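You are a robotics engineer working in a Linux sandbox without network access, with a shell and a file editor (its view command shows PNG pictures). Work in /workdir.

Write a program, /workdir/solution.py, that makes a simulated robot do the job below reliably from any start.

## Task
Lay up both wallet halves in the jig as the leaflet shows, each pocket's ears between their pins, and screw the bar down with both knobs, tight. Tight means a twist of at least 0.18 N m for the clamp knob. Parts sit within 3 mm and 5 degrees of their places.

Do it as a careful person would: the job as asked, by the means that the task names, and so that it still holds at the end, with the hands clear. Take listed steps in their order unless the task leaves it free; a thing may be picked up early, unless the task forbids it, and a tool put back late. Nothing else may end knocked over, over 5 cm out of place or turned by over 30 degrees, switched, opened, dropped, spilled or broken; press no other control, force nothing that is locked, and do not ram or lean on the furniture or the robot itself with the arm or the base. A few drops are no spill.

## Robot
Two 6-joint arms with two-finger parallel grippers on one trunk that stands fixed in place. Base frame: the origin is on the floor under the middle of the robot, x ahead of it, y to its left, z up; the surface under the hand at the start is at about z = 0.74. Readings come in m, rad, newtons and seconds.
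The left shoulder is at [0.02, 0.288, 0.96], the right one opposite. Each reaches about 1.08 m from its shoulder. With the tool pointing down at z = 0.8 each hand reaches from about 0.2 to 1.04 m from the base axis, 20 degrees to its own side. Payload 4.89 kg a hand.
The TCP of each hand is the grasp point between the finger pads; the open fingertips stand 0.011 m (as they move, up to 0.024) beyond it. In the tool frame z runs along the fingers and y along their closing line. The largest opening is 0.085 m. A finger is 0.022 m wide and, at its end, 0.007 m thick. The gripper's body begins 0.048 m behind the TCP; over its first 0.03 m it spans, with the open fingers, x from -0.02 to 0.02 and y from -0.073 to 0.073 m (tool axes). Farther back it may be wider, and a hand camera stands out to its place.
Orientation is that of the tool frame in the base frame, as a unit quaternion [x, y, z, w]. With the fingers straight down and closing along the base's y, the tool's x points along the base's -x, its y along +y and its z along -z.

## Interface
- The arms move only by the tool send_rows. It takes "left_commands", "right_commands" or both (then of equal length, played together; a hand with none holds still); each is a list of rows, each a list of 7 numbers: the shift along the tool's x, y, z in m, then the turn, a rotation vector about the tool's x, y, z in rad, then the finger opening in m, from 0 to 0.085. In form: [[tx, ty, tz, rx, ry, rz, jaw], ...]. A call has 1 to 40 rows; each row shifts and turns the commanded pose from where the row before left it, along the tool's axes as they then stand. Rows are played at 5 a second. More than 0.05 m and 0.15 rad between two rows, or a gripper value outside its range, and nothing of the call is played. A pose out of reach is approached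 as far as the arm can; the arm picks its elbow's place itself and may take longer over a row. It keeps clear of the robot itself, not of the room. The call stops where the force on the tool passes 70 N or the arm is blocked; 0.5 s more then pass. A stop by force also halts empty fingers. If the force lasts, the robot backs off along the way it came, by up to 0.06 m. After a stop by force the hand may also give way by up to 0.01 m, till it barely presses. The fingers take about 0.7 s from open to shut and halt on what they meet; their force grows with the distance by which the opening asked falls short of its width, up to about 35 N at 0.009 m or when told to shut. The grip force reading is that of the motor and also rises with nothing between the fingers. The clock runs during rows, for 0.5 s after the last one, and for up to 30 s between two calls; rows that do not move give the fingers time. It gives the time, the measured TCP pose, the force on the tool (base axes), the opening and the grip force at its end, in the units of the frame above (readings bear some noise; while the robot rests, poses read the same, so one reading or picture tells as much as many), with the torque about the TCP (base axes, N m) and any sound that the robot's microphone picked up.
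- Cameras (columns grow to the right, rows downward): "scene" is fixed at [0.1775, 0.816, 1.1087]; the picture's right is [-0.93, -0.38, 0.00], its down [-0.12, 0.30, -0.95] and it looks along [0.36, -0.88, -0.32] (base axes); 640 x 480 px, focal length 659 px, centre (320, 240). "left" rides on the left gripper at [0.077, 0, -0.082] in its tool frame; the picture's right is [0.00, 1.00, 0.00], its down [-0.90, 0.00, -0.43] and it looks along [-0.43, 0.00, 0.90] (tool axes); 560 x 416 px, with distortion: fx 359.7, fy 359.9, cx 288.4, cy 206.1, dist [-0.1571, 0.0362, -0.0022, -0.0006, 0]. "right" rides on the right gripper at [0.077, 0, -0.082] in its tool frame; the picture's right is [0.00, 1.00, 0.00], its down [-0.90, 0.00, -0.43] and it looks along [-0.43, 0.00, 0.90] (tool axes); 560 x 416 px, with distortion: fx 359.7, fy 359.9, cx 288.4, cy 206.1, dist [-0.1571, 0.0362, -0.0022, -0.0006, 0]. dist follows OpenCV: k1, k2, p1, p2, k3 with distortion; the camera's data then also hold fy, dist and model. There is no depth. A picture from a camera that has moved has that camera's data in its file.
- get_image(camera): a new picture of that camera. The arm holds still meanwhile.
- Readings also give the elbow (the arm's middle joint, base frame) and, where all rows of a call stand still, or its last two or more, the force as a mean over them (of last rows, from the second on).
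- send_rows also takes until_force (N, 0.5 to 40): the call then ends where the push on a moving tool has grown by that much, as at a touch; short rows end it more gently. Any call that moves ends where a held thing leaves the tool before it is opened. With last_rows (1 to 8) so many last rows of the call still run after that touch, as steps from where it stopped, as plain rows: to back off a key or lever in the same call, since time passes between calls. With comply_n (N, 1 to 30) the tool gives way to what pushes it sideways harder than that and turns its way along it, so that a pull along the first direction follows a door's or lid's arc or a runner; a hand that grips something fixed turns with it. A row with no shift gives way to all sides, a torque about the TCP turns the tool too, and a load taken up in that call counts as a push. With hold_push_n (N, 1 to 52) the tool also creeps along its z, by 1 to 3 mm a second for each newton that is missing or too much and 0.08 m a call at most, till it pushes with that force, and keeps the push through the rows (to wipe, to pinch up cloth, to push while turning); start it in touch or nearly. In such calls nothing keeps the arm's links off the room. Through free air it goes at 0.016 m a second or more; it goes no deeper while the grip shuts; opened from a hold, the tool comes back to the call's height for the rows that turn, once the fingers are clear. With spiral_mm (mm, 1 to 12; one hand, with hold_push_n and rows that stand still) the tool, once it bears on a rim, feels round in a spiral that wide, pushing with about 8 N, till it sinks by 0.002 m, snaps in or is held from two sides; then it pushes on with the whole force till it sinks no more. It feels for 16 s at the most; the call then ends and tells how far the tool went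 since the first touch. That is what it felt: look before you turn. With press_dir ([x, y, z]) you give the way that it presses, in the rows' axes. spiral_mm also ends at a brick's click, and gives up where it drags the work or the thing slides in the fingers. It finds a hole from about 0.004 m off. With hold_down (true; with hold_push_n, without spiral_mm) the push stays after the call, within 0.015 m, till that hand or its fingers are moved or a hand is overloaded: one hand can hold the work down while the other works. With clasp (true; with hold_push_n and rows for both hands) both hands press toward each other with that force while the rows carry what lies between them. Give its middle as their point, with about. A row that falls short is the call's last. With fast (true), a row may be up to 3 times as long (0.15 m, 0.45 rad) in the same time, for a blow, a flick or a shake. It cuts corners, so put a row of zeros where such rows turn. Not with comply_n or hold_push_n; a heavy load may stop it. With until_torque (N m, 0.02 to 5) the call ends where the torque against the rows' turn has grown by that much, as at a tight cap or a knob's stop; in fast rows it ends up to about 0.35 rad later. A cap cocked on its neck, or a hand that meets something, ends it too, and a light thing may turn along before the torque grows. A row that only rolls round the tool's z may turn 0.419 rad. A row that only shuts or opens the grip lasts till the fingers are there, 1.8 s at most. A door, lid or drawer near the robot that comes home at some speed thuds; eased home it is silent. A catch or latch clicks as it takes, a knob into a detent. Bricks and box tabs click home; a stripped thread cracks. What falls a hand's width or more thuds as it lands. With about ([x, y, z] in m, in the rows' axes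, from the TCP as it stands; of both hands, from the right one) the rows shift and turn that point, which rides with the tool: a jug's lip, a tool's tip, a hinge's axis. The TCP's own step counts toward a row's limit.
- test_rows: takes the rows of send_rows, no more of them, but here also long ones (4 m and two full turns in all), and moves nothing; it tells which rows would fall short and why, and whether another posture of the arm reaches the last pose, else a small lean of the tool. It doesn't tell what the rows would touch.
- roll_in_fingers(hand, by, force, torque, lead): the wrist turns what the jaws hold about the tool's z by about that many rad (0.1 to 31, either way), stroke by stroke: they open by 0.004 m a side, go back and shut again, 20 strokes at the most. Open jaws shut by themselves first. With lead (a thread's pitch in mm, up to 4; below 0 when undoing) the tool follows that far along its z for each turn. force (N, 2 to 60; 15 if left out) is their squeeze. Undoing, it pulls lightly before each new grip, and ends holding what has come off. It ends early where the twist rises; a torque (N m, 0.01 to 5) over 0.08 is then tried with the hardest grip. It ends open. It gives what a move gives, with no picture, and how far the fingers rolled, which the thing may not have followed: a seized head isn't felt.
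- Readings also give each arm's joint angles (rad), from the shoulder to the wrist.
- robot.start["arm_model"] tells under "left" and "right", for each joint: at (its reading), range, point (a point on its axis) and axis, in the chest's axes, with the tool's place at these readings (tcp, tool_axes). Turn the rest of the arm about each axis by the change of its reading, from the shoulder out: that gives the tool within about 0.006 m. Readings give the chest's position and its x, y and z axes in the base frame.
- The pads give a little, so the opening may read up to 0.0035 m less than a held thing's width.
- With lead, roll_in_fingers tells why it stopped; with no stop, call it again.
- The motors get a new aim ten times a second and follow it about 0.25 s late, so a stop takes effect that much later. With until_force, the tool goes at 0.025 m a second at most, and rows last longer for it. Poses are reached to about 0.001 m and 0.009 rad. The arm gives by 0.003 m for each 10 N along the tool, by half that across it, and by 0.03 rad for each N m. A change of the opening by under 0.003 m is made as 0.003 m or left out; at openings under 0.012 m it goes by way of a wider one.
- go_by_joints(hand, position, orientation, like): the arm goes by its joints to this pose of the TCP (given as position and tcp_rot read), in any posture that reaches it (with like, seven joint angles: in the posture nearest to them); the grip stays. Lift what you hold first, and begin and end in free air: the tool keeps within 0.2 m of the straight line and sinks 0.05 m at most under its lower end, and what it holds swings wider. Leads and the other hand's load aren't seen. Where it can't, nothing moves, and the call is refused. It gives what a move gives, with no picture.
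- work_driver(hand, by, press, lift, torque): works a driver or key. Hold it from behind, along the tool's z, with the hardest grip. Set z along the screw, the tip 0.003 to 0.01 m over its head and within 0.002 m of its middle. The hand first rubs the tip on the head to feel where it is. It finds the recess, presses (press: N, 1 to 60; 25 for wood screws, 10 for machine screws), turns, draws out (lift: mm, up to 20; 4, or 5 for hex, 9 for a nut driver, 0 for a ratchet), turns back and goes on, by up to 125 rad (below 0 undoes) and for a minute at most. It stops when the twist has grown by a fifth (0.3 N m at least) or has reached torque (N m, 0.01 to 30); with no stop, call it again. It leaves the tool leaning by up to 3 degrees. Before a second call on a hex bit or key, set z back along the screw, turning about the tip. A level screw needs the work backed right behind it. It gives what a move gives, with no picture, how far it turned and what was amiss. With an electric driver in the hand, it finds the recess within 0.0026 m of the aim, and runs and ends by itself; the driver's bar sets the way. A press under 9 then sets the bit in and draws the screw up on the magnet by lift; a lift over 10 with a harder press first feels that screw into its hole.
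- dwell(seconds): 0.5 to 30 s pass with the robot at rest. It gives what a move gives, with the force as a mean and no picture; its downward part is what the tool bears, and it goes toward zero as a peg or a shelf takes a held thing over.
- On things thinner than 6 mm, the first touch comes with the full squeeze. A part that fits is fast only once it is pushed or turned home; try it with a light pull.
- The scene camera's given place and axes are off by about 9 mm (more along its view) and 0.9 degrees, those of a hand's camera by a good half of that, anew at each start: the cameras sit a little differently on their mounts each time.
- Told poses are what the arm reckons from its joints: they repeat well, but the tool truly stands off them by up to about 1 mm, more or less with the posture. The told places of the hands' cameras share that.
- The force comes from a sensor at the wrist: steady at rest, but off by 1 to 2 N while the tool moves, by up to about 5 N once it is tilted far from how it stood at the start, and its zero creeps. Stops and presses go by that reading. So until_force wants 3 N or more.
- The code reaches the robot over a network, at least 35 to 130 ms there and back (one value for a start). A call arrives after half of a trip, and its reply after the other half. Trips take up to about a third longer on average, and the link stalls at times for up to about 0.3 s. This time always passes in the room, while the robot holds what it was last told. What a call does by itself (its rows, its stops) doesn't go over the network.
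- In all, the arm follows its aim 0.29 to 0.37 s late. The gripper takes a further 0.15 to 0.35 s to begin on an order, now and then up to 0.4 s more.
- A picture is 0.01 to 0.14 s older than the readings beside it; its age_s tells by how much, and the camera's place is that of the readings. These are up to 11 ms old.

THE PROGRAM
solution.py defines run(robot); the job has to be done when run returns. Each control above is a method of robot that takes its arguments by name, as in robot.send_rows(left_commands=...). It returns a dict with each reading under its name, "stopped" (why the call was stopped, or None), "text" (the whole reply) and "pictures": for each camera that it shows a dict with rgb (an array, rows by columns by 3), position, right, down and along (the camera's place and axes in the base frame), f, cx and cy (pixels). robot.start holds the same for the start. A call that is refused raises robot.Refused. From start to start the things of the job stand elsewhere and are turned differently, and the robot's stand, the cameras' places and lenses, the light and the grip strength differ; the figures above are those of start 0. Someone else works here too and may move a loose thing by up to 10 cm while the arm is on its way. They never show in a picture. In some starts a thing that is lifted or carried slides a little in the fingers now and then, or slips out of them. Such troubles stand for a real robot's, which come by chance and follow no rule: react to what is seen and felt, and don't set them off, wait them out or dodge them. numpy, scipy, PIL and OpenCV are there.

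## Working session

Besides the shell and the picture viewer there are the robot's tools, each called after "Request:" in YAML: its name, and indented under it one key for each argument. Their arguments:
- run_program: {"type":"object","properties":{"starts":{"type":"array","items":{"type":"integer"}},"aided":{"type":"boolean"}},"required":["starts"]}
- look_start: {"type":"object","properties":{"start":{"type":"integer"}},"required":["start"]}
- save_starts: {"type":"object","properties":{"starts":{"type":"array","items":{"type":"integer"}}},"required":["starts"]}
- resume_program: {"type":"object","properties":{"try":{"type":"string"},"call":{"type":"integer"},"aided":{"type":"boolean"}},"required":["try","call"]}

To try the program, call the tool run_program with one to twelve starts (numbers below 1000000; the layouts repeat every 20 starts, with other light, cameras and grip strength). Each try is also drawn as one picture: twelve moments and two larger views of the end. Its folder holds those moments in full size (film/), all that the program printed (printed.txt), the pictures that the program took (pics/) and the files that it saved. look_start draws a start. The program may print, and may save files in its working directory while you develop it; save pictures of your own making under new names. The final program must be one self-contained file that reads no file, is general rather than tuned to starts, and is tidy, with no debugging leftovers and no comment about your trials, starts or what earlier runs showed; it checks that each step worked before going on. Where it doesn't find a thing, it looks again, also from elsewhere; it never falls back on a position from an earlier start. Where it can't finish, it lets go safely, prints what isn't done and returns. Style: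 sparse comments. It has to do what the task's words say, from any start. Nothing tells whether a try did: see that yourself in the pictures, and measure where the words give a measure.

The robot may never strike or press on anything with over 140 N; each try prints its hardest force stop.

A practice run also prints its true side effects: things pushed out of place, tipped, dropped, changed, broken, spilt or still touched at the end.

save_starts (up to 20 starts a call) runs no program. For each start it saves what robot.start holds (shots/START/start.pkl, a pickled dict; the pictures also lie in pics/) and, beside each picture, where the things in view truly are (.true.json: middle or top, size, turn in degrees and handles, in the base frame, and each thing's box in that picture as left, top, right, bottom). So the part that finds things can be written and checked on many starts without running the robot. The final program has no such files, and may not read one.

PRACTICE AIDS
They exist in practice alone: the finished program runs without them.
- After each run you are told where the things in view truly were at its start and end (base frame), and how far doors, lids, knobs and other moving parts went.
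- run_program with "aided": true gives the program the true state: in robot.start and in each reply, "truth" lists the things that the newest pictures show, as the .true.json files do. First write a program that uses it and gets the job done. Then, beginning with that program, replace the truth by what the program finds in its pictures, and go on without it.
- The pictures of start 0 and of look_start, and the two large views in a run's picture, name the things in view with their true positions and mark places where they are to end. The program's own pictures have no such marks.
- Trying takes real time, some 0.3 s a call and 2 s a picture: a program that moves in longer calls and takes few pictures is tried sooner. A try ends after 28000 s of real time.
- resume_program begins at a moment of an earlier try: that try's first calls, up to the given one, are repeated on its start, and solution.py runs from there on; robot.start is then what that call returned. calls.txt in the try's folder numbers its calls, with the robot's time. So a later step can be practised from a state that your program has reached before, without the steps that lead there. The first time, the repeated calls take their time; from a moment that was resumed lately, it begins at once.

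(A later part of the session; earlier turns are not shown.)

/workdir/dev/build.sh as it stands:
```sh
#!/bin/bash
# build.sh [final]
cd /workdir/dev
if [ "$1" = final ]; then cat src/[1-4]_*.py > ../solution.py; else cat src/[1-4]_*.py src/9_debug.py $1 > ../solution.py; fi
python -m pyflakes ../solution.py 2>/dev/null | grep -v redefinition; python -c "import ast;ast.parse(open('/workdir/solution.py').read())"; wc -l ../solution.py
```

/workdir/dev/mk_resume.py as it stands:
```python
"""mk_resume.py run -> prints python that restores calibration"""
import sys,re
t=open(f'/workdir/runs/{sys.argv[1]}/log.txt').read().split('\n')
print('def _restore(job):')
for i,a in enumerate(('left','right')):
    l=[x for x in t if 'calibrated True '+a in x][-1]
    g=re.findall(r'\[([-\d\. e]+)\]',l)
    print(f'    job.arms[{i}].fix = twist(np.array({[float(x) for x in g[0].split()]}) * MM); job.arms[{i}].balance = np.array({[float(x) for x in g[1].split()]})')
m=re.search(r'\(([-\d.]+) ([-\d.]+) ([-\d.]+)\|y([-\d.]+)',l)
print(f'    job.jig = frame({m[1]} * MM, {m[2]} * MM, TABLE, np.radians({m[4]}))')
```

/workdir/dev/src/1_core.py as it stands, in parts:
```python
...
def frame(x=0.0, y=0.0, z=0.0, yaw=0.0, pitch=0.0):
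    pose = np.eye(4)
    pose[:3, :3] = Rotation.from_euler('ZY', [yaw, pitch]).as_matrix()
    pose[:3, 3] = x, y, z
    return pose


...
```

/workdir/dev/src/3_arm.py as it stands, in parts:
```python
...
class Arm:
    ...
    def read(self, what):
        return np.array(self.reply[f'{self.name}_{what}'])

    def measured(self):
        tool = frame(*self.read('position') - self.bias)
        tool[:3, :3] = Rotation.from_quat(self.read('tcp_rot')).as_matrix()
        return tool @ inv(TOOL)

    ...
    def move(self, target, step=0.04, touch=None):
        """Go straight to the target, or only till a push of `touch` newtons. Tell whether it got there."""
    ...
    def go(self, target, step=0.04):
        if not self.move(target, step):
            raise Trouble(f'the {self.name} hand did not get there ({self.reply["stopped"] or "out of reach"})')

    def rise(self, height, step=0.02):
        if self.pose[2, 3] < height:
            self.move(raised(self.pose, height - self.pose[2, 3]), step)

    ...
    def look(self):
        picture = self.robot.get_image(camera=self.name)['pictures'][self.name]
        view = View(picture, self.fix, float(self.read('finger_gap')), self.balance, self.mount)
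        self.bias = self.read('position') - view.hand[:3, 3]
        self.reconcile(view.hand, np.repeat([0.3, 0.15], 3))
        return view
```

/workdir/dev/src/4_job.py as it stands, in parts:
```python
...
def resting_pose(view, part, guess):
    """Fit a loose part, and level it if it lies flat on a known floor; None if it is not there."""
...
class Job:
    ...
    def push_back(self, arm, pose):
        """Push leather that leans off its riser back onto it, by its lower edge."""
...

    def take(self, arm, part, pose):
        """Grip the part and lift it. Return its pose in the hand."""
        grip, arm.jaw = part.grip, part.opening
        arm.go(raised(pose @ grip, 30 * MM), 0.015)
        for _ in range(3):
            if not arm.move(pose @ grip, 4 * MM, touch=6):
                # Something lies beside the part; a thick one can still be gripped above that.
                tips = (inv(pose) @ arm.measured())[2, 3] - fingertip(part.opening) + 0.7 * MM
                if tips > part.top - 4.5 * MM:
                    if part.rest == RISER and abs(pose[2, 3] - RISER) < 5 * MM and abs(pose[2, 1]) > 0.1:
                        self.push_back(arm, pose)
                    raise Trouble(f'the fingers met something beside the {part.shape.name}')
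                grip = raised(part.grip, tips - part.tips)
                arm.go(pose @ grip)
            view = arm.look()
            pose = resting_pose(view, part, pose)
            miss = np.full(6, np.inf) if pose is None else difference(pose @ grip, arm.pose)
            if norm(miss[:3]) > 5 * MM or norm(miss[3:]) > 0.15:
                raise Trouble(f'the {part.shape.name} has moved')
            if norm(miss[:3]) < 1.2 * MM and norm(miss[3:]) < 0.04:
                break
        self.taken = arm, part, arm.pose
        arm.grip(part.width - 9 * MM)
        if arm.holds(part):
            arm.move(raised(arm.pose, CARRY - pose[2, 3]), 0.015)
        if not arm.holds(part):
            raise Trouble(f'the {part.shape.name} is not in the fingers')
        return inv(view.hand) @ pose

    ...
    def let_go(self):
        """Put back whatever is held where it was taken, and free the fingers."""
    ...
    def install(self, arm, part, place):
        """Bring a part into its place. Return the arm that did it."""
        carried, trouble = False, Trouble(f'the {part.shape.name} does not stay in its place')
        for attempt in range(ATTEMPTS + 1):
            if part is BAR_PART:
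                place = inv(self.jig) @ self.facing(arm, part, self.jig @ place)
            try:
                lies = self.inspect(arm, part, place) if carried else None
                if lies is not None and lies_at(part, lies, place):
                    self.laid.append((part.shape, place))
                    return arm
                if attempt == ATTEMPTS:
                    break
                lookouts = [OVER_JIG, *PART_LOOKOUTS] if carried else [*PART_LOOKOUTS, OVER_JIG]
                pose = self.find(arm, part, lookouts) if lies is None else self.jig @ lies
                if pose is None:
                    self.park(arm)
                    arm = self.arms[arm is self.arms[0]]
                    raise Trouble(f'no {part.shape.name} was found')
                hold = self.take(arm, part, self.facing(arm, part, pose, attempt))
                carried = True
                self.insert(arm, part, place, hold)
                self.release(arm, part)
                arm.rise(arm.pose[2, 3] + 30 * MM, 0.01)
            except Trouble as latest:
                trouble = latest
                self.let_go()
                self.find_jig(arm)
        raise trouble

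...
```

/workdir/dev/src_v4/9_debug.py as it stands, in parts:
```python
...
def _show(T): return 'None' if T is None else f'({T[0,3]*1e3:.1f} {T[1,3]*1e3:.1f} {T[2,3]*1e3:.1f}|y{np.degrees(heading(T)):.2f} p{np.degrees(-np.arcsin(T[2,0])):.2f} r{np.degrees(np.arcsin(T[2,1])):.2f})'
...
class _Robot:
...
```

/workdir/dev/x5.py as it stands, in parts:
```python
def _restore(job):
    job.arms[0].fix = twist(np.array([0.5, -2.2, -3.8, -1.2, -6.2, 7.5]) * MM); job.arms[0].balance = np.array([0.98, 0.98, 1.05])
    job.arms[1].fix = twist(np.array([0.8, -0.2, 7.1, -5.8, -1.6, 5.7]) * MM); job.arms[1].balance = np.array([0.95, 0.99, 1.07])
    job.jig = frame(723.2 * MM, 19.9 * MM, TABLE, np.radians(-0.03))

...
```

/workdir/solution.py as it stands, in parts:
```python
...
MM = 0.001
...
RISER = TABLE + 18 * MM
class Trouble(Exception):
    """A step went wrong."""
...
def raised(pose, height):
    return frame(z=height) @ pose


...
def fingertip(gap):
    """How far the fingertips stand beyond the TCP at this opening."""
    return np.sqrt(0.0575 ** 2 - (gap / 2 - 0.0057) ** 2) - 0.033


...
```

```bash
cd /workdir; grep -n -A200 "DROP 11" runs/037_start109/log.txt | grep -v "  jig" | cut -c1-215 | head -70
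```

```text
160:[350 744s] DROP 11 A clamp bar
161-[352 747s] TROUBLE the clamp bar is not in the fingers
162-[356 755s] JIG True (556.6 -114.5 740.0|y96.15 p-0.00 r0.00) best q0.91   TRUE err [ 0.6 -0.5  0. ] yaw 6.0 tilt 0
163-[362 772s]   fit find (666.9 -418.1 749.0|y86.51 p-0.00 r-0.00) q1.00/132 inhand (52.8 -0.8 -107.3|y0.07 p0.13 r-0.36)   TRUE err [ 0.9 -1.1 -0. ] yaw -93.0 tilt 0
164-[362 772s] FIND right clamp bar (666.9 -418.1 749.0|y86.51 p-0.00 r0.00) q1.00/132   TRUE err [ 0.9 -1.1 -0. ] yaw -93.0 tilt 0
165-[365 777s]   fit take (666.9 -418.1 749.0|y86.50 p-0.00 r0.00) q0.94/77 inhand (53.1 0.1 -27.2|y0.08 p-0.11 r0.13)   TRUE err [ 0.9 -1.1 -0. ] yaw -93.0 tilt 0
166-[370 789s]   fit align (558.2 -137.2 839.9|y6.02 p-0.01 r0.12) q0.80/55 inhand (53.4 0.1 -27.0|y0.07 p-0.15 r0.14)   TRUE err [ 1.2 -1.2 -0.1] yaw -174.0 tilt 0
168-[372 791s]   fit align (558.4 -136.8 804.8|y6.06 p-0.08 r0.14) q0.81/55 inhand (53.4 0.1 -26.9|y0.06 p-0.21 r0.15)   TRUE err [ 0.4 -0.8 -0.2] yaw -174.0 tilt 0
170-[375 797s]   fit insert (558.8 -136.7 775.5|y6.03 p0.13 r0.09) q0.77/51 inhand (52.7 0.1 -27.2|y0.05 p0.00 r0.10)   TRUE err [-0.2 -0.7 -0.5] yaw -174.0 tilt 0
171-[375 797s]   inserted [ 0.5059 -0.142   0.8026] [ 0.8  1.5 -0.2] 0.024
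172-[379 802s]   fit inspect (559.0 -136.8 775.9|y6.04 p-0.24 r0.07) q0.82/108 inhand (53.4 0.2 -82.0|y0.05 p-0.36 r0.06)   TRUE err [-0.  -0.9 -0.1] yaw -174.0 tilt 0
174-[379 802s] INSPECT right clamp bar (array([ 0. , -0.3,  0. ,  0.8, -2.1, -0.9]), np.True_)
175-[385 813s]   fit find (545.5 140.0 749.0|y-3.30 p0.00 r0.00) q0.92/59 inhand (0.2 -0.0 -107.1|y-0.32 p-0.18 r-0.17)   TRUE err [-1.5  1.   0. ] yaw -93.0 tilt 0
176-[385 813s] FIND left knob (545.5 140.0 749.0|y-3.30 p0.00 r0.00) q0.92/59   TRUE err [-1.5  1.   0. ] yaw -93.0 tilt 0
177-[388 818s]   fit take (546.0 140.2 749.0|y-3.37 p-0.00 r0.00) q0.88/57 inhand (0.4 0.3 -26.7|y0.12 p-0.22 r-0.16)   TRUE err [-1.   1.2  0. ] yaw -93.0 tilt 0
178-[390 822s] DROP 12 A knob
179-[392 824s] TROUBLE the knob is not in the fingers
180-[396 831s] JIG True (554.5 -112.9 740.0|y96.38 p-0.00 r0.00) best q0.55   TRUE err [-1.5  1.1  0. ] yaw 6.0 tilt 0
181-[400 843s]   fit find (546.3 170.0 744.8|y-3.58 p6.91 r-0.68) q0.85/54 inhand (1.7 0.4 -111.3|y-0.62 p6.77 r-0.64)   TRUE err [-0.7  1.  -4.3] yaw 87.0 tilt 180
182-[400 843s] FIND left knob (546.3 170.0 744.8|y-3.58 p6.91 r-0.68) q0.85/54   TRUE err [-0.7  1.  -4.3] yaw 87.0 tilt 180
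183-[403 851s]   fit take (547.2 170.1 745.1|y42.06 p0.83 r0.53) q0.80/49 inhand (0.9 -0.0 -28.4|y0.90 p-4.47 r-3.74)   TRUE err [-0.7  1.1 -3.9] yaw 87.0 tilt 180
184-[405 854s]   fit take (547.2 170.1 745.1|y42.06 p0.83 r0.53) q0.68/42 inhand (0.0 -0.3 -26.0|y0.09 p0.08 r0.20)   TRUE err [-0.7  1.2 -3.9] yaw 87.0 tilt 180
185-[410 866s]   fit align (447.5 -146.8 837.8|y95.48 p-1.25 r-0.48) q0.80/39 inhand (0.2 0.0 -27.1|y-0.57 p-1.14 r-0.32)   TRUE err [-0.5  1.  -4.2] yaw 141.0 tilt 179
187-[412 868s]   fit align (449.1 -146.2 802.4|y96.34 p-0.47 r-0.04) q0.78/37 inhand (0.4 0.0 -27.3|y-0.26 p-1.48 r-0.30)   TRUE err [-0.9  1.7 -4.6] yaw 141.0 tilt 179
189-[415 871s]   fit insert (448.6 -146.6 797.3|y95.35 p0.18 r-0.45) q0.74/37 inhand (0.2 0.0 -27.2|y-0.73 p-1.32 r-0.61)   TRUE err [-0.4  1.4 -3.7] yaw 141.0 tilt 179
190-[415 871s]   inserted [ 0.449  -0.1469  0.8247] [-0.2  0.1 -0.8] 0.028
191-[419 876s]   fit inspect (449.6 -148.1 788.8|y94.85 p6.17 r-3.46) q0.82/52 inhand (-1.7 -0.5 -89.9|y-1.76 p6.09 r-3.39)   TRUE err [-0.9  0.7 -3.3] yaw 141.0 tilt 180
193-[421 878s]   fit inspect (448.8 -147.9 787.9|y97.27 p6.54 r1.12) q0.79/100 inhand (18.7 -59.6 -115.2|y0.68 p6.48 r1.21)   TRUE err [-1.2  1.  -4.1] yaw 141.0 tilt 180
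195-[423 881s]   fit inspect (448.9 -147.8 788.0|y97.41 p5.11 r0.38) q0.78/145 inhand (19.3 60.0 -115.2|y0.81 p5.05 r0.42)   TRUE err [-1.2  0.9 -4. ] yaw 141.0 tilt 180
197-[423 881s] INSPECT left knob (array([-1.2, -0.3, -8.6,  5.9, 89.8, 18. ]), np.False_)
198-[427 896s]   fit take (448.3 -146.5 787.8|y-39.55 p0.60 r-1.37) q0.78/49 inhand (-1.1 0.7 -27.1|y-2.00 p3.85 r2.44)   TRUE err [-1.5  1.6 -3.2] yaw 141.0 tilt 180
199-[429 899s]   fit take (448.5 -146.8 787.8|y-39.51 p0.61 r-1.37) q0.78/48 inhand (0.3 0.1 -26.6|y-0.04 p-0.16 r-0.05)   TRUE err [-1.3  1.3 -4.2] yaw 141.0 tilt 180
200-[433 910s]   fit align (449.2 -146.6 839.2|y94.97 p-1.43 r0.01) q0.79/42 inhand (0.4 0.0 -27.5|y-1.28 p-1.65 r-0.13)   TRUE err [-0.8  1.2 -3.8] yaw -84.0 tilt 179
202-[435 912s]   fit align (448.8 -146.5 804.0|y95.03 p0.09 r0.33) q0.78/40 inhand (0.4 -0.0 -27.5|y-1.16 p-1.74 r-0.10)   TRUE err [-1.2  1.5 -4. ] yaw -84.0 tilt 178
204-[438 915s]   fit insert (448.6 -145.8 796.8|y95.02 p0.11 r0.26) q0.76/40 inhand (0.4 -0.0 -27.5|y-1.19 p-1.70 r-0.18)   TRUE err [-0.3  1.2 -4.2] yaw -84.0 tilt 178
205-[438 915s]   inserted [ 0.449  -0.1462  0.8247] [ 0.6 -0.3 -0.6] 0.0292
206-[442 920s]   fit inspect (449.5 -147.7 789.5|y94.28 p6.98 r-3.31) q0.77/49 inhand (-1.8 -0.3 -89.3|y-1.96 p6.96 r-3.23)   TRUE err [ 0.   0.2 -2.6] yaw -84.0 tilt 180
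208-[444 923s]   fit inspect (448.6 -146.5 788.0|y95.22 p2.93 r-0.04) q0.75/92 inhand (20.4 -59.5 -115.5|y-1.02 p2.92 r0.00)   TRUE err [-0.4  0.9 -4. ] yaw -84.0 tilt 180
210-[446 925s]   fit inspect (448.7 -146.2 787.8|y95.73 p1.16 r-0.34) q0.74/135 inhand (20.1 60.2 -115.5|y-0.52 p1.15 r-0.28)   TRUE err [-0.4  1.  -4.2] yaw -84.0 tilt 180
212-[446 925s] INSPECT left knob (array([  0.3,  -0.3,  -8.9,  -5.9,  19.5, -10.7]), np.False_)
213-[449 932s]   fit take (448.7 -146.0 787.6|y95.13 p1.11 r-0.36) q0.75/47 inhand (0.8 0.6 -27.6|y-0.64 p0.13 r-0.12)   TRUE err [-0.4  1.2 -4.4] yaw -84.0 tilt 180
214-[453 937s]   fit align (449.3 -146.2 840.0|y95.35 p-2.00 r-0.43) q0.77/40 inhand (0.8 -0.0 -27.5|y-1.53 p-1.95 r-0.37)   TRUE err [-0.8  1.5 -4. ] yaw -84.0 tilt 179
216-[455 939s]   fit align (448.7 -146.5 804.6|y94.63 p0.51 r-0.08) q0.80/42 inhand (0.6 -0.1 -27.4|y-1.64 p-1.63 r-0.61)   TRUE err [-0.3  1.5 -3.4] yaw -85.0 tilt 179
218-[458 942s]   fit insert (448.7 -146.2 796.5|y94.38 p-0.66 r-0.16) q0.85/44 inhand (0.8 -0.1 -27.5|y-1.86 p-2.30 r-0.80)   TRUE err [-0.3  1.7 -3.5] yaw -85.0 tilt 179
219-[458 942s]   inserted [ 0.4492 -0.1472  0.8243] [ 0.2 -0.2 -0.3] 0.0288
220-[462 948s]   fit inspect (449.3 -147.8 788.8|y93.30 p6.12 r-2.97) q0.82/52 inhand (-1.6 -0.6 -89.9|y-3.00 p6.12 r-3.05)   TRUE err [-0.1  1.  -3.3] yaw -85.0 tilt 180
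222-[464 950s]   fit inspect (448.6 -147.5 788.2|y94.48 p4.90 r0.39) q0.80/100 inhand (20.0 -59.9 -115.0|y-1.81 p4.89 r0.30)   TRUE err [-0.4  1.2 -3.9] yaw -85.0 tilt 180
224-[466 952s]   fit inspect (448.7 -146.9 787.9|y95.19 p1.07 r-0.10) q0.78/143 inhand (20.0 59.3 -116.0|y-1.09 p1.05 r-0.21)   TRUE err [-0.4  1.3 -4.1] yaw -85.0 tilt 180
226-[466 952s] INSPECT left knob (array([ -0.3,  -0.2,  -9. ,  -4.1,  18.1, -20.2]), np.False_)
227-[469 964s]   fit take (448.8 -146.5 787.5|y4.63 p-0.26 r-1.03) q0.80/50 inhand (-0.1 0.5 -27.5|y-0.60 p-0.00 r0.14)   TRUE err [-0.2  1.6 -4.5] yaw -85.0 tilt 180
228-[473 972s]   fit align (449.0 -147.1 840.0|y96.30 p0.12 r-0.45) q0.80/43 inhand (-0.3 0.0 -27.2|y-0.56 p0.08 r-0.16)   TRUE err [-1.1  0.9 -4. ] yaw 7.0 tilt 180
230-[475 974s]   fit align (448.6 -146.6 803.8|y95.70 p-0.40 r-0.11) q0.78/41 inhand (-0.1 -0.0 -27.4|y-0.66 p-0.48 r-0.33)   TRUE err [-1.4  1.3 -4.2] yaw 6.0 tilt 179
232-[478 978s]   fit insert (448.4 -146.4 797.0|y95.53 p0.18 r-0.41) q0.79/41 inhand (-0.1 -0.0 -27.3|y-0.82 p-0.39 r-0.55)   TRUE err [-0.6  1.6 -4. ] yaw 6.0 tilt 179
233-[478 978s]   inserted [ 0.4489 -0.147   0.8244] [ 0.4  0.4 -0.1] 0.0288
234-[482 983s]   fit inspect (449.2 -148.1 788.4|y94.85 p5.63 r-3.02) q0.78/49 inhand (-2.0 -1.0 -89.5|y-1.54 p5.57 r-3.28)   TRUE err [-0.3  0.6 -3.7] yaw 6.0 tilt 180
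236-[484 985s]   fit inspect (448.5 -146.6 788.1|y96.08 p-3.67 r-0.46) q0.76/92 inhand (20.5 -60.2 -114.9|y-0.29 p-3.74 r-0.58)   TRUE err [-0.5  0.8 -3.9] yaw 6.0 tilt 180
238-[486 988s]   fit inspect (448.6 -147.1 787.9|y96.08 p0.26 r-0.34) q0.73/134 inhand (19.7 59.4 -116.1|y-0.29 p0.17 r-0.47)   TRUE err [-0.4  0.9 -4.1] yaw 6.0 tilt 180
240-[486 988s] INSPECT left knob (array([-0.5, -0.2, -9. , -6.1,  4.1, -5.1]), np.False_)
241-[489 995s]   fit take (448.6 -147.0 787.5|y50.63 p-0.09 r-0.41) q0.77/48 inhand (0.3 0.8 -27.1|y-0.55 p0.01 r-0.09)   TRUE err [-0.5  1.  -4.5] yaw 6.0 tilt 180
242-[493 1002s]   fit align (449.6 -146.0 840.4|y97.48 p-0.27 r-0.09) q0.84/39 inhand (0.6 0.0 -27.1|y0.57 p-0.18 r-0.17)   TRUE err [-0.4  1.  -3.6] yaw 52.0 tilt 180
244-[495 1004s]   fit align (448.9 -147.1 803.9|y96.89 p0.77 r-0.23) q0.85/40 inhand (0.4 0.0 -27.0|y0.48 p0.37 r-0.23)   TRUE err [-1.2  1.  -4.1] yaw 52.0 tilt 179
246-[498 1008s]   fit insert (448.8 -146.9 796.5|y96.76 p-0.74 r-0.17) q0.75/34 inhand (0.8 0.0 -27.2|y0.35 p-0.64 r-0.27)   TRUE err [-1.2  0.9 -4.5] yaw 52.0 tilt 180
247-[498 1008s]   inserted [ 0.4494 -0.1484  0.824 ] [ 0.3  0.1 -0.5] 0.028
248-[502 1013s]   fit inspect (449.5 -148.2 790.3|y93.82 p7.46 r-4.05) q0.72/46 inhand (-1.7 -0.7 -88.2|y-2.61 p7.56 r-4.15)   TRUE err [-0.1 -0.2 -1.8] yaw 50.0 tilt 180
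250-[504 1016s]   fit inspect (448.5 -146.5 788.0|y94.80 p2.60 r-0.86) q0.75/92 inhand (20.3 -59.9 -115.2|y-1.60 p2.70 r-0.95)   TRUE err [-0.6  0.8 -4. ] yaw 50.0 tilt 180
252-[506 1018s]   fit inspect (448.5 -146.3 787.9|y95.26 p1.10 r-0.52) q0.73/134 inhand (20.2 59.8 -115.9|y-1.15 p1.20 r-0.62)   TRUE err [-0.6  0.8 -4.1] yaw 50.0 tilt 180
254-[506 1018s] INSPECT left knob (array([  0.5,  -0. ,  -9. ,  -8.9,  18.9, -20.5]), np.False_)
255-[507 1024s] END
```

```bash
cd /workdir; grep -n -A22 "DROP 1 " runs/037_start99/log.txt | grep -v "  jig" | sed 's/the force on the tool changed.*got/touch/' | cut -c1-215;  grep -n -A14 "DROP 1 " runs/037_start97/log.txt | grep -v "  jig" | sed 's/the force on the tool changed.*got/touch/' | cut -c1-215; grep -n -A12 "DROP 5 " runs/037_start97/log.txt | grep -v "  jig" | sed 's/the force on the tool changed.*got/touch/' | cut -c1-215
```

```text
8:[38 93s] DROP 1 A lining
9-[40 96s] TROUBLE the lining is not in the fingers
10-[44 104s] JIG True (676.5 -80.4 740.0|y0.15 p-0.00 r0.00) best q0.95   TRUE err [ 1.5 -0.4  0. ] yaw -90.0 tilt 0
11-[48 118s]   fit find (673.3 373.3 752.0|y1.40 p2.52 r-12.11) q0.86/110 inhand (21.2 -0.1 -86.4|y0.06 p2.47 r-12.13)   TRUE err [ 0.3 -1.6  4.8] yaw -89.0 tilt 15
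12-[48 118s] FIND left lining (673.3 373.3 752.0|y1.40 p2.52 r-12.11) q0.86/110   TRUE err [ 0.3 -1.6  4.8] yaw -89.0 tilt 15
13-[50 124s]   ROBOT send_rows ["stopped in row 9 (left hand): touch"] [0.651, 0.3758, 0.7669] [-0.3, -0.3, 0.7] 0.0688
14-[50 124s] TROUBLE the fingers met something beside the lining
15-[53 132s] JIG True (676.3 -80.0 740.0|y0.10 p-0.00 r0.00) best q0.96   TRUE err [ 1.3 -0.   0. ] yaw -90.0 tilt 0
16-[57 145s]   fit find (673.4 373.5 752.3|y1.41 p2.62 r-12.24) q0.86/108 inhand (18.7 1.2 -87.2|y0.02 p2.84 r-11.96)   TRUE err [ 0.4 -1.3  5.1] yaw -89.0 tilt 15
17-[57 145s] FIND left lining (673.4 373.5 752.3|y1.41 p2.62 r-12.24) q0.86/108   TRUE err [ 0.4 -1.3  5.1] yaw -89.0 tilt 15
18-[60 151s]   fit take (673.3 374.4 751.7|y1.17 p-0.11 r-14.38) q0.84/62 inhand (21.7 2.3 -13.5|y-0.42 p-2.33 r-1.62)   TRUE err [ 0.3 -0.4  4.4] yaw -89.0 tilt 15
19-[62 153s]   fit take (673.2 374.5 751.6|y1.18 p-0.11 r-14.38) q0.85/62 inhand (21.6 1.2 -13.5|y0.11 p0.09 r-0.14)   TRUE err [ 0.2 -0.3  4.4] yaw -89.0 tilt 15
20-[64 155s]   fit take (673.2 374.6 751.6|y1.21 p-0.10 r-14.38) q0.80/59 inhand (21.5 1.1 -13.3|y0.14 p0.14 r-0.09)   TRUE err [ 0.2 -0.2  4.4] yaw -89.0 tilt 15
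21-[65 157s] TROUBLE the lining is not in the fingers
22-[69 167s] JIG True (676.4 -80.2 740.0|y0.07 p-0.00 r0.00) best q0.92   TRUE err [ 1.4 -0.2  0. ] yaw -90.0 tilt 0
23-[73 180s]   fit find (675.4 372.8 748.3|y1.22 p0.27 r-15.31) q0.98/128 inhand (20.6 -0.1 -89.5|y0.27 p0.32 r-15.34)   TRUE err [1.4 0.  0. ] yaw -89.0 tilt 16
24-[73 180s] FIND left lining (675.4 372.8 748.3|y1.22 p0.27 r-15.31) q0.98/128   TRUE err [1.4 0.  0. ] yaw -89.0 tilt 16
25-[75 186s]   ROBOT send_rows ["stopped in row 9 (left hand): touch"] [0.6529, 0.3751, 0.7664] [-1.0, -0.5, 1.8] 0.0688
26-[75 186s] TROUBLE the fingers met something beside the lining
27-[78 193s] JIG True (676.3 -80.3 740.0|y0.12 p-0.00 r0.00) best q0.93   TRUE err [ 1.3 -0.3  0. ] yaw -90.0 tilt 0
28-[82 206s]   fit find (675.2 372.7 748.0|y1.23 p0.28 r-15.35) q0.98/127 inhand (19.0 0.1 -88.3|y0.50 p0.36 r-15.18)   TRUE err [ 1.2 -0.1 -0.3] yaw -89.0 tilt 16
29-[82 206s] FIND left lining (675.2 372.7 748.0|y1.23 p0.28 r-15.35) q0.98/127   TRUE err [ 1.2 -0.1 -0.3] yaw -89.0 tilt 16
30-[84 212s]   ROBOT send_rows ["stopped in row 9 (left hand): touch"] [0.6531, 0.3757, 0.7666] [-0.3, -0.9, 1.6] 0.0688
8:[38 90s] DROP 1 A lining
9-[40 94s] TROUBLE the lining is not in the fingers
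10-[44 102s] JIG True (576.3 -29.6 740.0|y-0.13 p0.00 r0.00) best q0.96   TRUE err [1.3 0.4 0. ] yaw -90.0 tilt 0
11-[48 115s]   fit find (562.3 374.9 757.1|y-4.47 p0.61 r14.44) q1.00/130 inhand (22.5 -0.5 -92.3|y-0.23 p0.38 r14.57)   TRUE err [ 1.3  0.7 -0.2] yaw -94.0 tilt 15
12-[48 115s] FIND left lining (562.3 374.9 757.1|y-4.47 p0.61 r14.44) q1.00/130   TRUE err [ 1.3  0.7 -0.2] yaw -94.0 tilt 15
13-[50 120s]   ROBOT send_rows ["stopped in row 9 (left hand): touch"] [0.5388, 0.3725, 0.7749] [-0.4, 0.5, 0.7] 0.0689
14-[53 128s]   ROBOT send_rows ["stopped in row 17 (left hand): touch"] [0.5616, 0.3834, 0.7602] [0.0, -0.8, 0.1] 0.0852
15-[54 130s] TROUBLE the fingers met something beside the lining
16-[57 138s] JIG True (576.3 -29.2 740.0|y-0.24 p0.00 r0.00) best q0.94   TRUE err [1.3 0.8 0. ] yaw -90.0 tilt 0
17-[61 151s]   fit find (562.8 390.5 758.0|y-1.81 p0.00 r0.00) q1.00/130 inhand (22.2 0.3 -93.2|y0.04 p0.19 r0.12)   TRUE err [ 1.8  0.5 -0.2] yaw -92.0 tilt 0
18-[61 151s] FIND left lining (562.8 390.5 758.0|y-1.81 p0.00 r0.00) q1.00/130   TRUE err [ 1.8  0.5 -0.2] yaw -92.0 tilt 0
19-[64 156s]   fit take (562.5 390.3 758.0|y-1.83 p-0.00 r0.00) q0.94/74 inhand (22.1 -0.5 -12.9|y0.00 p0.20 r0.13)   TRUE err [ 1.5  0.3 -0.2] yaw -92.0 tilt 0
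20-[68 167s]   fit align (578.8 27.4 840.1|y-0.38 p-0.08 r0.34) q0.85/50 inhand (22.3 -0.2 -12.9|y-0.21 p0.09 r0.55)   TRUE err [ 0.8  0.4 -0.1] yaw -90.0 tilt 1
22-[70 169s]   fit align (578.1 26.8 784.1|y-0.45 p-0.30 r0.12) q0.88/52 inhand (22.3 -0.3 -12.7|y-0.29 p-0.15 r0.75)   TRUE err [ 1.1 -0.2  0.9] yaw -90.0 tilt 0
86:[199 421s] DROP 5 A natural pocket
87-[201 424s] TROUBLE the natural pocket is not in the fingers
88-[205 431s] JIG True (576.4 -29.3 740.0|y-0.17 p0.00 r0.00) best q0.98   TRUE err [1.4 0.7 0. ] yaw -90.0 tilt 0
89-[209 446s]   fit find (425.9 153.6 747.8|y22.31 p-7.09 r11.61) q0.96/104 inhand (-32.8 0.4 -89.7|y0.41 p-7.19 r11.74)   TRUE err [ 0.9  1.4 -2.4] yaw -66.0 tilt 16
90-[209 446s] FIND left natural pocket (425.9 153.6 747.8|y22.31 p-7.09 r11.61) q0.96/104   TRUE err [ 0.9  1.4 -2.4] yaw -66.0 tilt 16
91-[212 452s]   fit take (426.0 153.3 749.7|y22.14 p-6.30 r14.96) q0.85/82 inhand (-34.0 0.3 -7.7|y-0.18 p0.87 r3.55)   TRUE err [ 1.   1.1 -0.6] yaw -66.0 tilt 16
92-[214 454s]   fit take (426.1 153.4 749.7|y22.16 p-6.30 r14.96) q0.79/75 inhand (-34.2 1.4 -9.9|y0.04 p-0.03 r0.68)   TRUE err [ 1.1  1.2 -0.5] yaw -66.0 tilt 16
93-[216 456s]   fit take (425.9 153.3 749.7|y22.18 p-6.31 r14.96) q0.80/76 inhand (-34.3 0.7 -9.6|y0.16 p0.10 r0.42)   TRUE err [ 0.9  1.1 -0.6] yaw -66.0 tilt 16
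94-[219 465s] TROUBLE the left hand did not get there (out of reach)
95-[223 475s]   ROBOT send_rows ["stopped in row 14 (left hand): touch"] [0.4563, 0.162, 0.7669] [-0.1, -1.0, 1.4] 0.0748
96-[227 482s] JIG True (576.3 -29.1 740.0|y-0.15 p0.00 r0.00) best q0.99   TRUE err [1.3 0.9 0. ] yaw -90.0 tilt 0
97-[229 490s]   fit inspect None best q0.98 inhand None 
```

```bash
cd /workdir; grep -n -A34 "^\[219" runs/037_start97/log.txt | grep -v "  jig" | sed 's/the force on the tool changed.*got/touch/' | cut -c1-215; sed -n 214,226p runs/037_start97/calls.txt; ls runs/037_start97/film
```

```text
94:[219 465s] TROUBLE the left hand did not get there (out of reach)
95-[223 475s]   ROBOT send_rows ["stopped in row 14 (left hand): touch"] [0.4563, 0.162, 0.7669] [-0.1, -1.0, 1.4] 0.0748
96-[227 482s] JIG True (576.3 -29.1 740.0|y-0.15 p0.00 r0.00) best q0.99   TRUE err [1.3 0.9 0. ] yaw -90.0 tilt 0
97-[229 490s]   fit inspect None best q0.98 inhand None 
99-[231 493s]   fit inspect None best q0.88 inhand None 
101-[233 496s]   fit inspect None best q0.90 inhand None 
103-[233 496s] INSPECT left natural pocket None
104-[238 510s]   fit find (438.3 -241.6 758.0|y-3.63 p0.00 r0.00) q0.99/114 inhand (-34.3 -10.1 -98.9|y-0.14 p-0.22 r0.12)   TRUE err [ 1.3  0.4 -0.2] yaw -93.0 tilt 0
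105-[238 510s] FIND left natural pocket (438.3 -241.6 758.0|y-3.63 p0.00 r-0.00) q0.99/114   TRUE err [ 1.3  0.4 -0.2] yaw -93.0 tilt 0
106-[239 511s] TROUBLE the left hand did not get there (out of reach)
107-[242 516s] JIG True (576.3 -29.2 740.0|y-0.13 p0.00 r0.00) best q0.98   TRUE err [1.3 0.8 0. ] yaw -90.0 tilt 0
108-[244 523s]   fit inspect None best q0.98 inhand None 
110-[246 526s]   fit inspect None best q0.91 inhand None 
112-[248 529s]   fit inspect None best q0.90 inhand None 
114-[248 529s] INSPECT left natural pocket None
115-[253 542s]   fit find (437.9 -241.7 758.0|y-3.64 p0.00 r0.00) q0.99/113 inhand (-35.5 -9.5 -97.9|y-0.40 p-0.23 r0.15)   TRUE err [ 0.9  0.3 -0.2] yaw -93.0 tilt 0
116-[253 542s] FIND left natural pocket (437.9 -241.7 758.0|y-3.64 p0.00 r-0.00) q0.99/113   TRUE err [ 0.9  0.3 -0.2] yaw -93.0 tilt 0
117-[254 544s] TROUBLE the left hand did not get there (out of reach)
118-[257 548s] JIG True (576.3 -29.1 740.0|y-0.19 p0.00 r0.00) best q0.97   TRUE err [1.3 0.9 0. ] yaw -90.0 tilt 0
119-[259 556s]   fit inspect None best q0.97 inhand None 
121-[261 558s]   fit inspect None best q0.91 inhand None 
123-[263 562s]   fit inspect None best q0.87 inhand None 
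125-[263 562s] INSPECT left natural pocket None
126-[268 576s]   fit find (438.1 -241.6 758.0|y-3.63 p0.00 r0.00) q1.00/115 inhand (-35.4 -11.0 -98.7|y-0.54 p-0.29 r-0.18)   TRUE err [ 1.1  0.4 -0.2] yaw -93.0 tilt 0
127-[268 576s] FIND left natural pocket (438.1 -241.6 758.0|y-3.63 p0.00 r0.00) q1.00/115   TRUE err [ 1.1  0.4 -0.2] yaw -93.0 tilt 0
128-[269 577s] TROUBLE the left hand did not get there (out of reach)
214 454.1 s get_image
215 455.5 s send_rows
216 455.6 s get_image
217 458.1 s send_rows
218 461.1 s send_rows
219 464.7 s send_rows
220 466.0 s send_rows
221 469.6 s send_rows
222 471.7 s send_rows
223 475.3 s send_rows
224 476.5 s send_rows
225 479.3 s send_rows
226 482.4 s send_rows
00_0s.png
01_33s.png
02_64s.png
03_91s.png
04_128s.png
05_167s.png
06_200s.png
07_262s.png
08_323s.png
09_411s.png
10_523s.png
11_636s.png
```

```bash
cd /workdir/dev; (python mk_resume.py 037_start97; cat <<'E'
def run(robot):
    np.set_printoptions(suppress=True, linewidth=200)
    r = _Robot(robot); st = dict(robot.start); st['pictures'] = {n: robot.get_image(camera=n)['pictures'][n] for n in ('left', 'right')}; r.start = st
    job = Job(r); _restore(job)
    arm = job.arms[0]; arm.jaw = .066
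    print(_show(arm.pose), arm.read('joint angles'), _show(job.arms[1].pose))
    hold = frame(-.0343, .0007, -.0096, np.radians(.16))
    t = job.jig @ frame(-.0025, .056, .1) @ inv(hold)
    print(_show(t), arm.move(t, .025), _show(arm.measured())); print(arm.reply['text'])
E
) > x9.py; ./build.sh x9.py
```

```text
1027 ../solution.py
```

Request:
resume_program:
  try: "037_start97"
  call: 218
  aided: true

```text
start 97: the program ran to its end; ended at 465 s after 3 calls; force stops 0; side effects: wl pocket2 is still touched; picture: runs/038_start97/film.png
truly, at the start (base frame, m): wallet jig middle [0.575, -0.03, 0.77], turned -90.0 degrees; black lining middle [0.563, 0.394, 0.759], turned -92.0 degrees; tan skived pocket middle [0.426, 0.295, 0.759], turned -92.0 degrees; natural skived pocket middle [0.424, 0.193, 0.759], turned -92.0 degrees; tan skived pocket middle [0.429, 0.397, 0.759], turned -92.0 degrees; red tooled pocket middle [0.54, 0.292, 0.759], turned -92.0 degrees; black lining middle [0.558, -0.454, 0.759], turned -93.0 degrees; tan skived pocket middle [0.425, -0.446, 0.759], turned -93.0 degrees; natural skived pocket middle [0.437, -0.242, 0.759], turned -93.0 degrees; tan skived pocket middle [0.431, -0.344, 0.759], turned -93.0 degrees; red tooled pocket middle [0.545, -0.351, 0.759], turned -93.0 degrees; clamp bar middle [0.67, -0.358, 0.757], turned -93.0 degrees; clamp knob middle [0.538, 0.19, 0.757], turned -92.0 degrees; clamp knob middle [0.538, -0.241, 0.757], turned -63.0 degrees; parts board middle [0.533, -0.35, 0.749], turned -93.0 degrees; parts board middle [0.528, 0.293, 0.749], turned -92.0 degrees
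truly, at the end (base frame, m): wallet jig middle [0.575, -0.03, 0.77], turned -90.0 degrees; black lining middle [0.577, 0.027, 0.768], turned -90.0 degrees; tan skived pocket middle [0.586, 0.026, 0.769], turned -90.0 degrees; natural skived pocket middle [0.57, 0.026, 0.838], turned -90.0 degrees; tan skived pocket middle [0.429, 0.397, 0.759], turned -92.0 degrees; red tooled pocket middle [0.54, 0.292, 0.759], turned -92.0 degrees; black lining middle [0.577, -0.086, 0.768], turned -90.0 degrees; tan skived pocket middle [0.586, -0.086, 0.769], turned -90.0 degrees; natural skived pocket middle [0.437, -0.242, 0.759], turned -93.0 degrees; tan skived pocket middle [0.437, -0.345, 0.759], turned -92.0 degrees; red tooled pocket middle [0.545, -0.351, 0.759], turned -93.0 degrees; clamp bar middle [0.67, -0.358, 0.757], turned -93.0 degrees; clamp knob middle [0.538, 0.19, 0.757], turned -92.0 degrees; clamp knob middle [0.538, -0.241, 0.757], turned -63.0 degrees; wallet leaflet middle [0.825, -0.018, 0.873], turned -90.0 degrees; parts board middle [0.528, 0.293, 0.749], turned -92.0 degrees
(456.1 163.0 848.8|y22.23 p-6.21 r15.82) [0.426 0.284 0.    2.063 2.213 1.838 0.846] (493.7 -348.7 1059.2|y0.23 p-0.11 r-0.11)
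(605.5 24.8 849.6|y-0.04 p-0.00 r0.00) True (605.5 24.9 849.8|y0.11 p-0.11 r-0.34)
t: 464.8
left_position: [0.6055, 0.0249, 0.8498]
left_tcp_rot: [-0.001, 1.0, -0.003, 0.001]
left_force: [-0.9, 0.0, -0.2]
left_ft_torque: [-0.05, -0.13, 0.01]
left_finger_gap: 0.0748
left_gripper_force: 30.9
left_joint angles: [0.424, 0.588, 0.0, 1.585, 2.175, 1.567, 0.428]
left_elbow: [0.2719, 0.3161, 1.3129]
right_position: [0.4938, -0.3487, 1.0592]
right_tcp_rot: [-0.002, 1.0, -0.001, 0.001]
right_force: [0.5, 0.3, 1.0]
right_ft_torque: [-0.05, 0.08, -0.01]
right_finger_gap: 0.0836
right_gripper_force: 0.0
right_joint angles: [-0.147, -0.155, 0.0, 1.929, 1.775, 1.573, -0.148]
right_elbow: [-0.004, -0.4029, 1.38]
left joints allow a turn about the tool's z of: [3.491, -2.618]
chest position: [0.0001, -0.0, 0.9599]
chest axes: [[1.0, 0.0, 0.0], [0.0, 1.0, 0.0], [0.0, 0.0, 1.0]]
```

```bash
cd /workdir/dev; python - <<'E'
p='src/3_arm.py'; s=open(p).read()
old='''        if not self.move(target, step):
            raise Trouble('''
new='''        if not self.move(target, step) and (self.reply['stopped'] or not self.move(target, step)):
            raise Trouble('''
assert old in s; s=s.replace(old,new); open(p,'w').write(s)

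p='src/4_job.py'; s=open(p).read()
old=s[s.index("    def take(self, arm, part, pose):"):s.index("            view = arm.look()\n            pose = resting_pose(view, part, pose)")]
new='''    def shallow_grip(self, arm, part, pose):
        """The fingers have met something beside the part. A thick one can still be gripped above that."""
        tips = (inv(pose) @ arm.measured())[2, 3] - fingertip(part.opening) + 0.7 * MM
        if tips < part.top - 4.5 * MM:
            return raised(part.grip, tips - part.tips)
        if part.rest == RISER and abs(pose[2, 3] - RISER) < 5 * MM and abs(pose[2, 1]) > 0.1:
            self.push_back(arm, pose)
        raise Trouble(f'the fingers met something beside the {part.shape.name}')

    def take(self, arm, part, pose):
        """Grip the part and lift it. Return its pose in the hand."""
        grip, arm.jaw = part.grip, part.opening
        arm.go(raised(pose @ grip, 30 * MM), 0.015)
        for _ in range(3):
            if not arm.move(pose @ grip, 4 * MM, touch=6):
                grip = self.shallow_grip(arm, part, pose)
                arm.go(pose @ grip)
'''
s=s.replace(old,new)
old="""        carried, trouble = False, Trouble(f'the {part.shape.name} does not stay in its place')
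"""
assert old in s; s=s.replace(old,"        carried = False\n")
old="""                arm.rise(arm.pose[2, 3] + 30 * MM, 0.01)
            except Trouble as latest:
                trouble = latest
                self.let_go()
"""
new="""                arm.rise(arm.pose[2, 3] + 30 * MM, 0.01)
                trouble = Trouble(f'the {part.shape.name} does not stay in its place')
            except Trouble as latest:
                trouble = latest
                self.let_go()
"""
assert old in s; s=s.replace(old,new)
open(p,'w').write(s)
E
./build.sh final; cd ..; awk 'length>120{print FILENAME": "FNR": "length}' solution.py; python -m pyflakes solution.py; grep -n "open(\|print(\|import " solution.py; python - <<'E'
import re
s=open('/workdir/solution.py').read()
for n in sorted(set(re.findall(r'^(?:def|class) (\w+)|^    def (\w+)|^([A-Z_]+) =',s,re.M))):
    n=''.join(n)
    if len(re.findall(r'\b'+n+r'\b',s))<2: print('unused',n)
E
```

```text
959 ../solution.py
6:from collections import namedtuple
7:from dataclasses import dataclass, replace
9:import cv2
10:import numpy as np
11:from numpy.linalg import inv, norm
12:from scipy.ndimage import gaussian_filter1d
13:from scipy.spatial.transform import Rotation
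957:        print(f'Stopped: {trouble}. Not done: {", ".join(step[0] for step in steps)}.')
unused run
python3.13: No module named pyflakes
```

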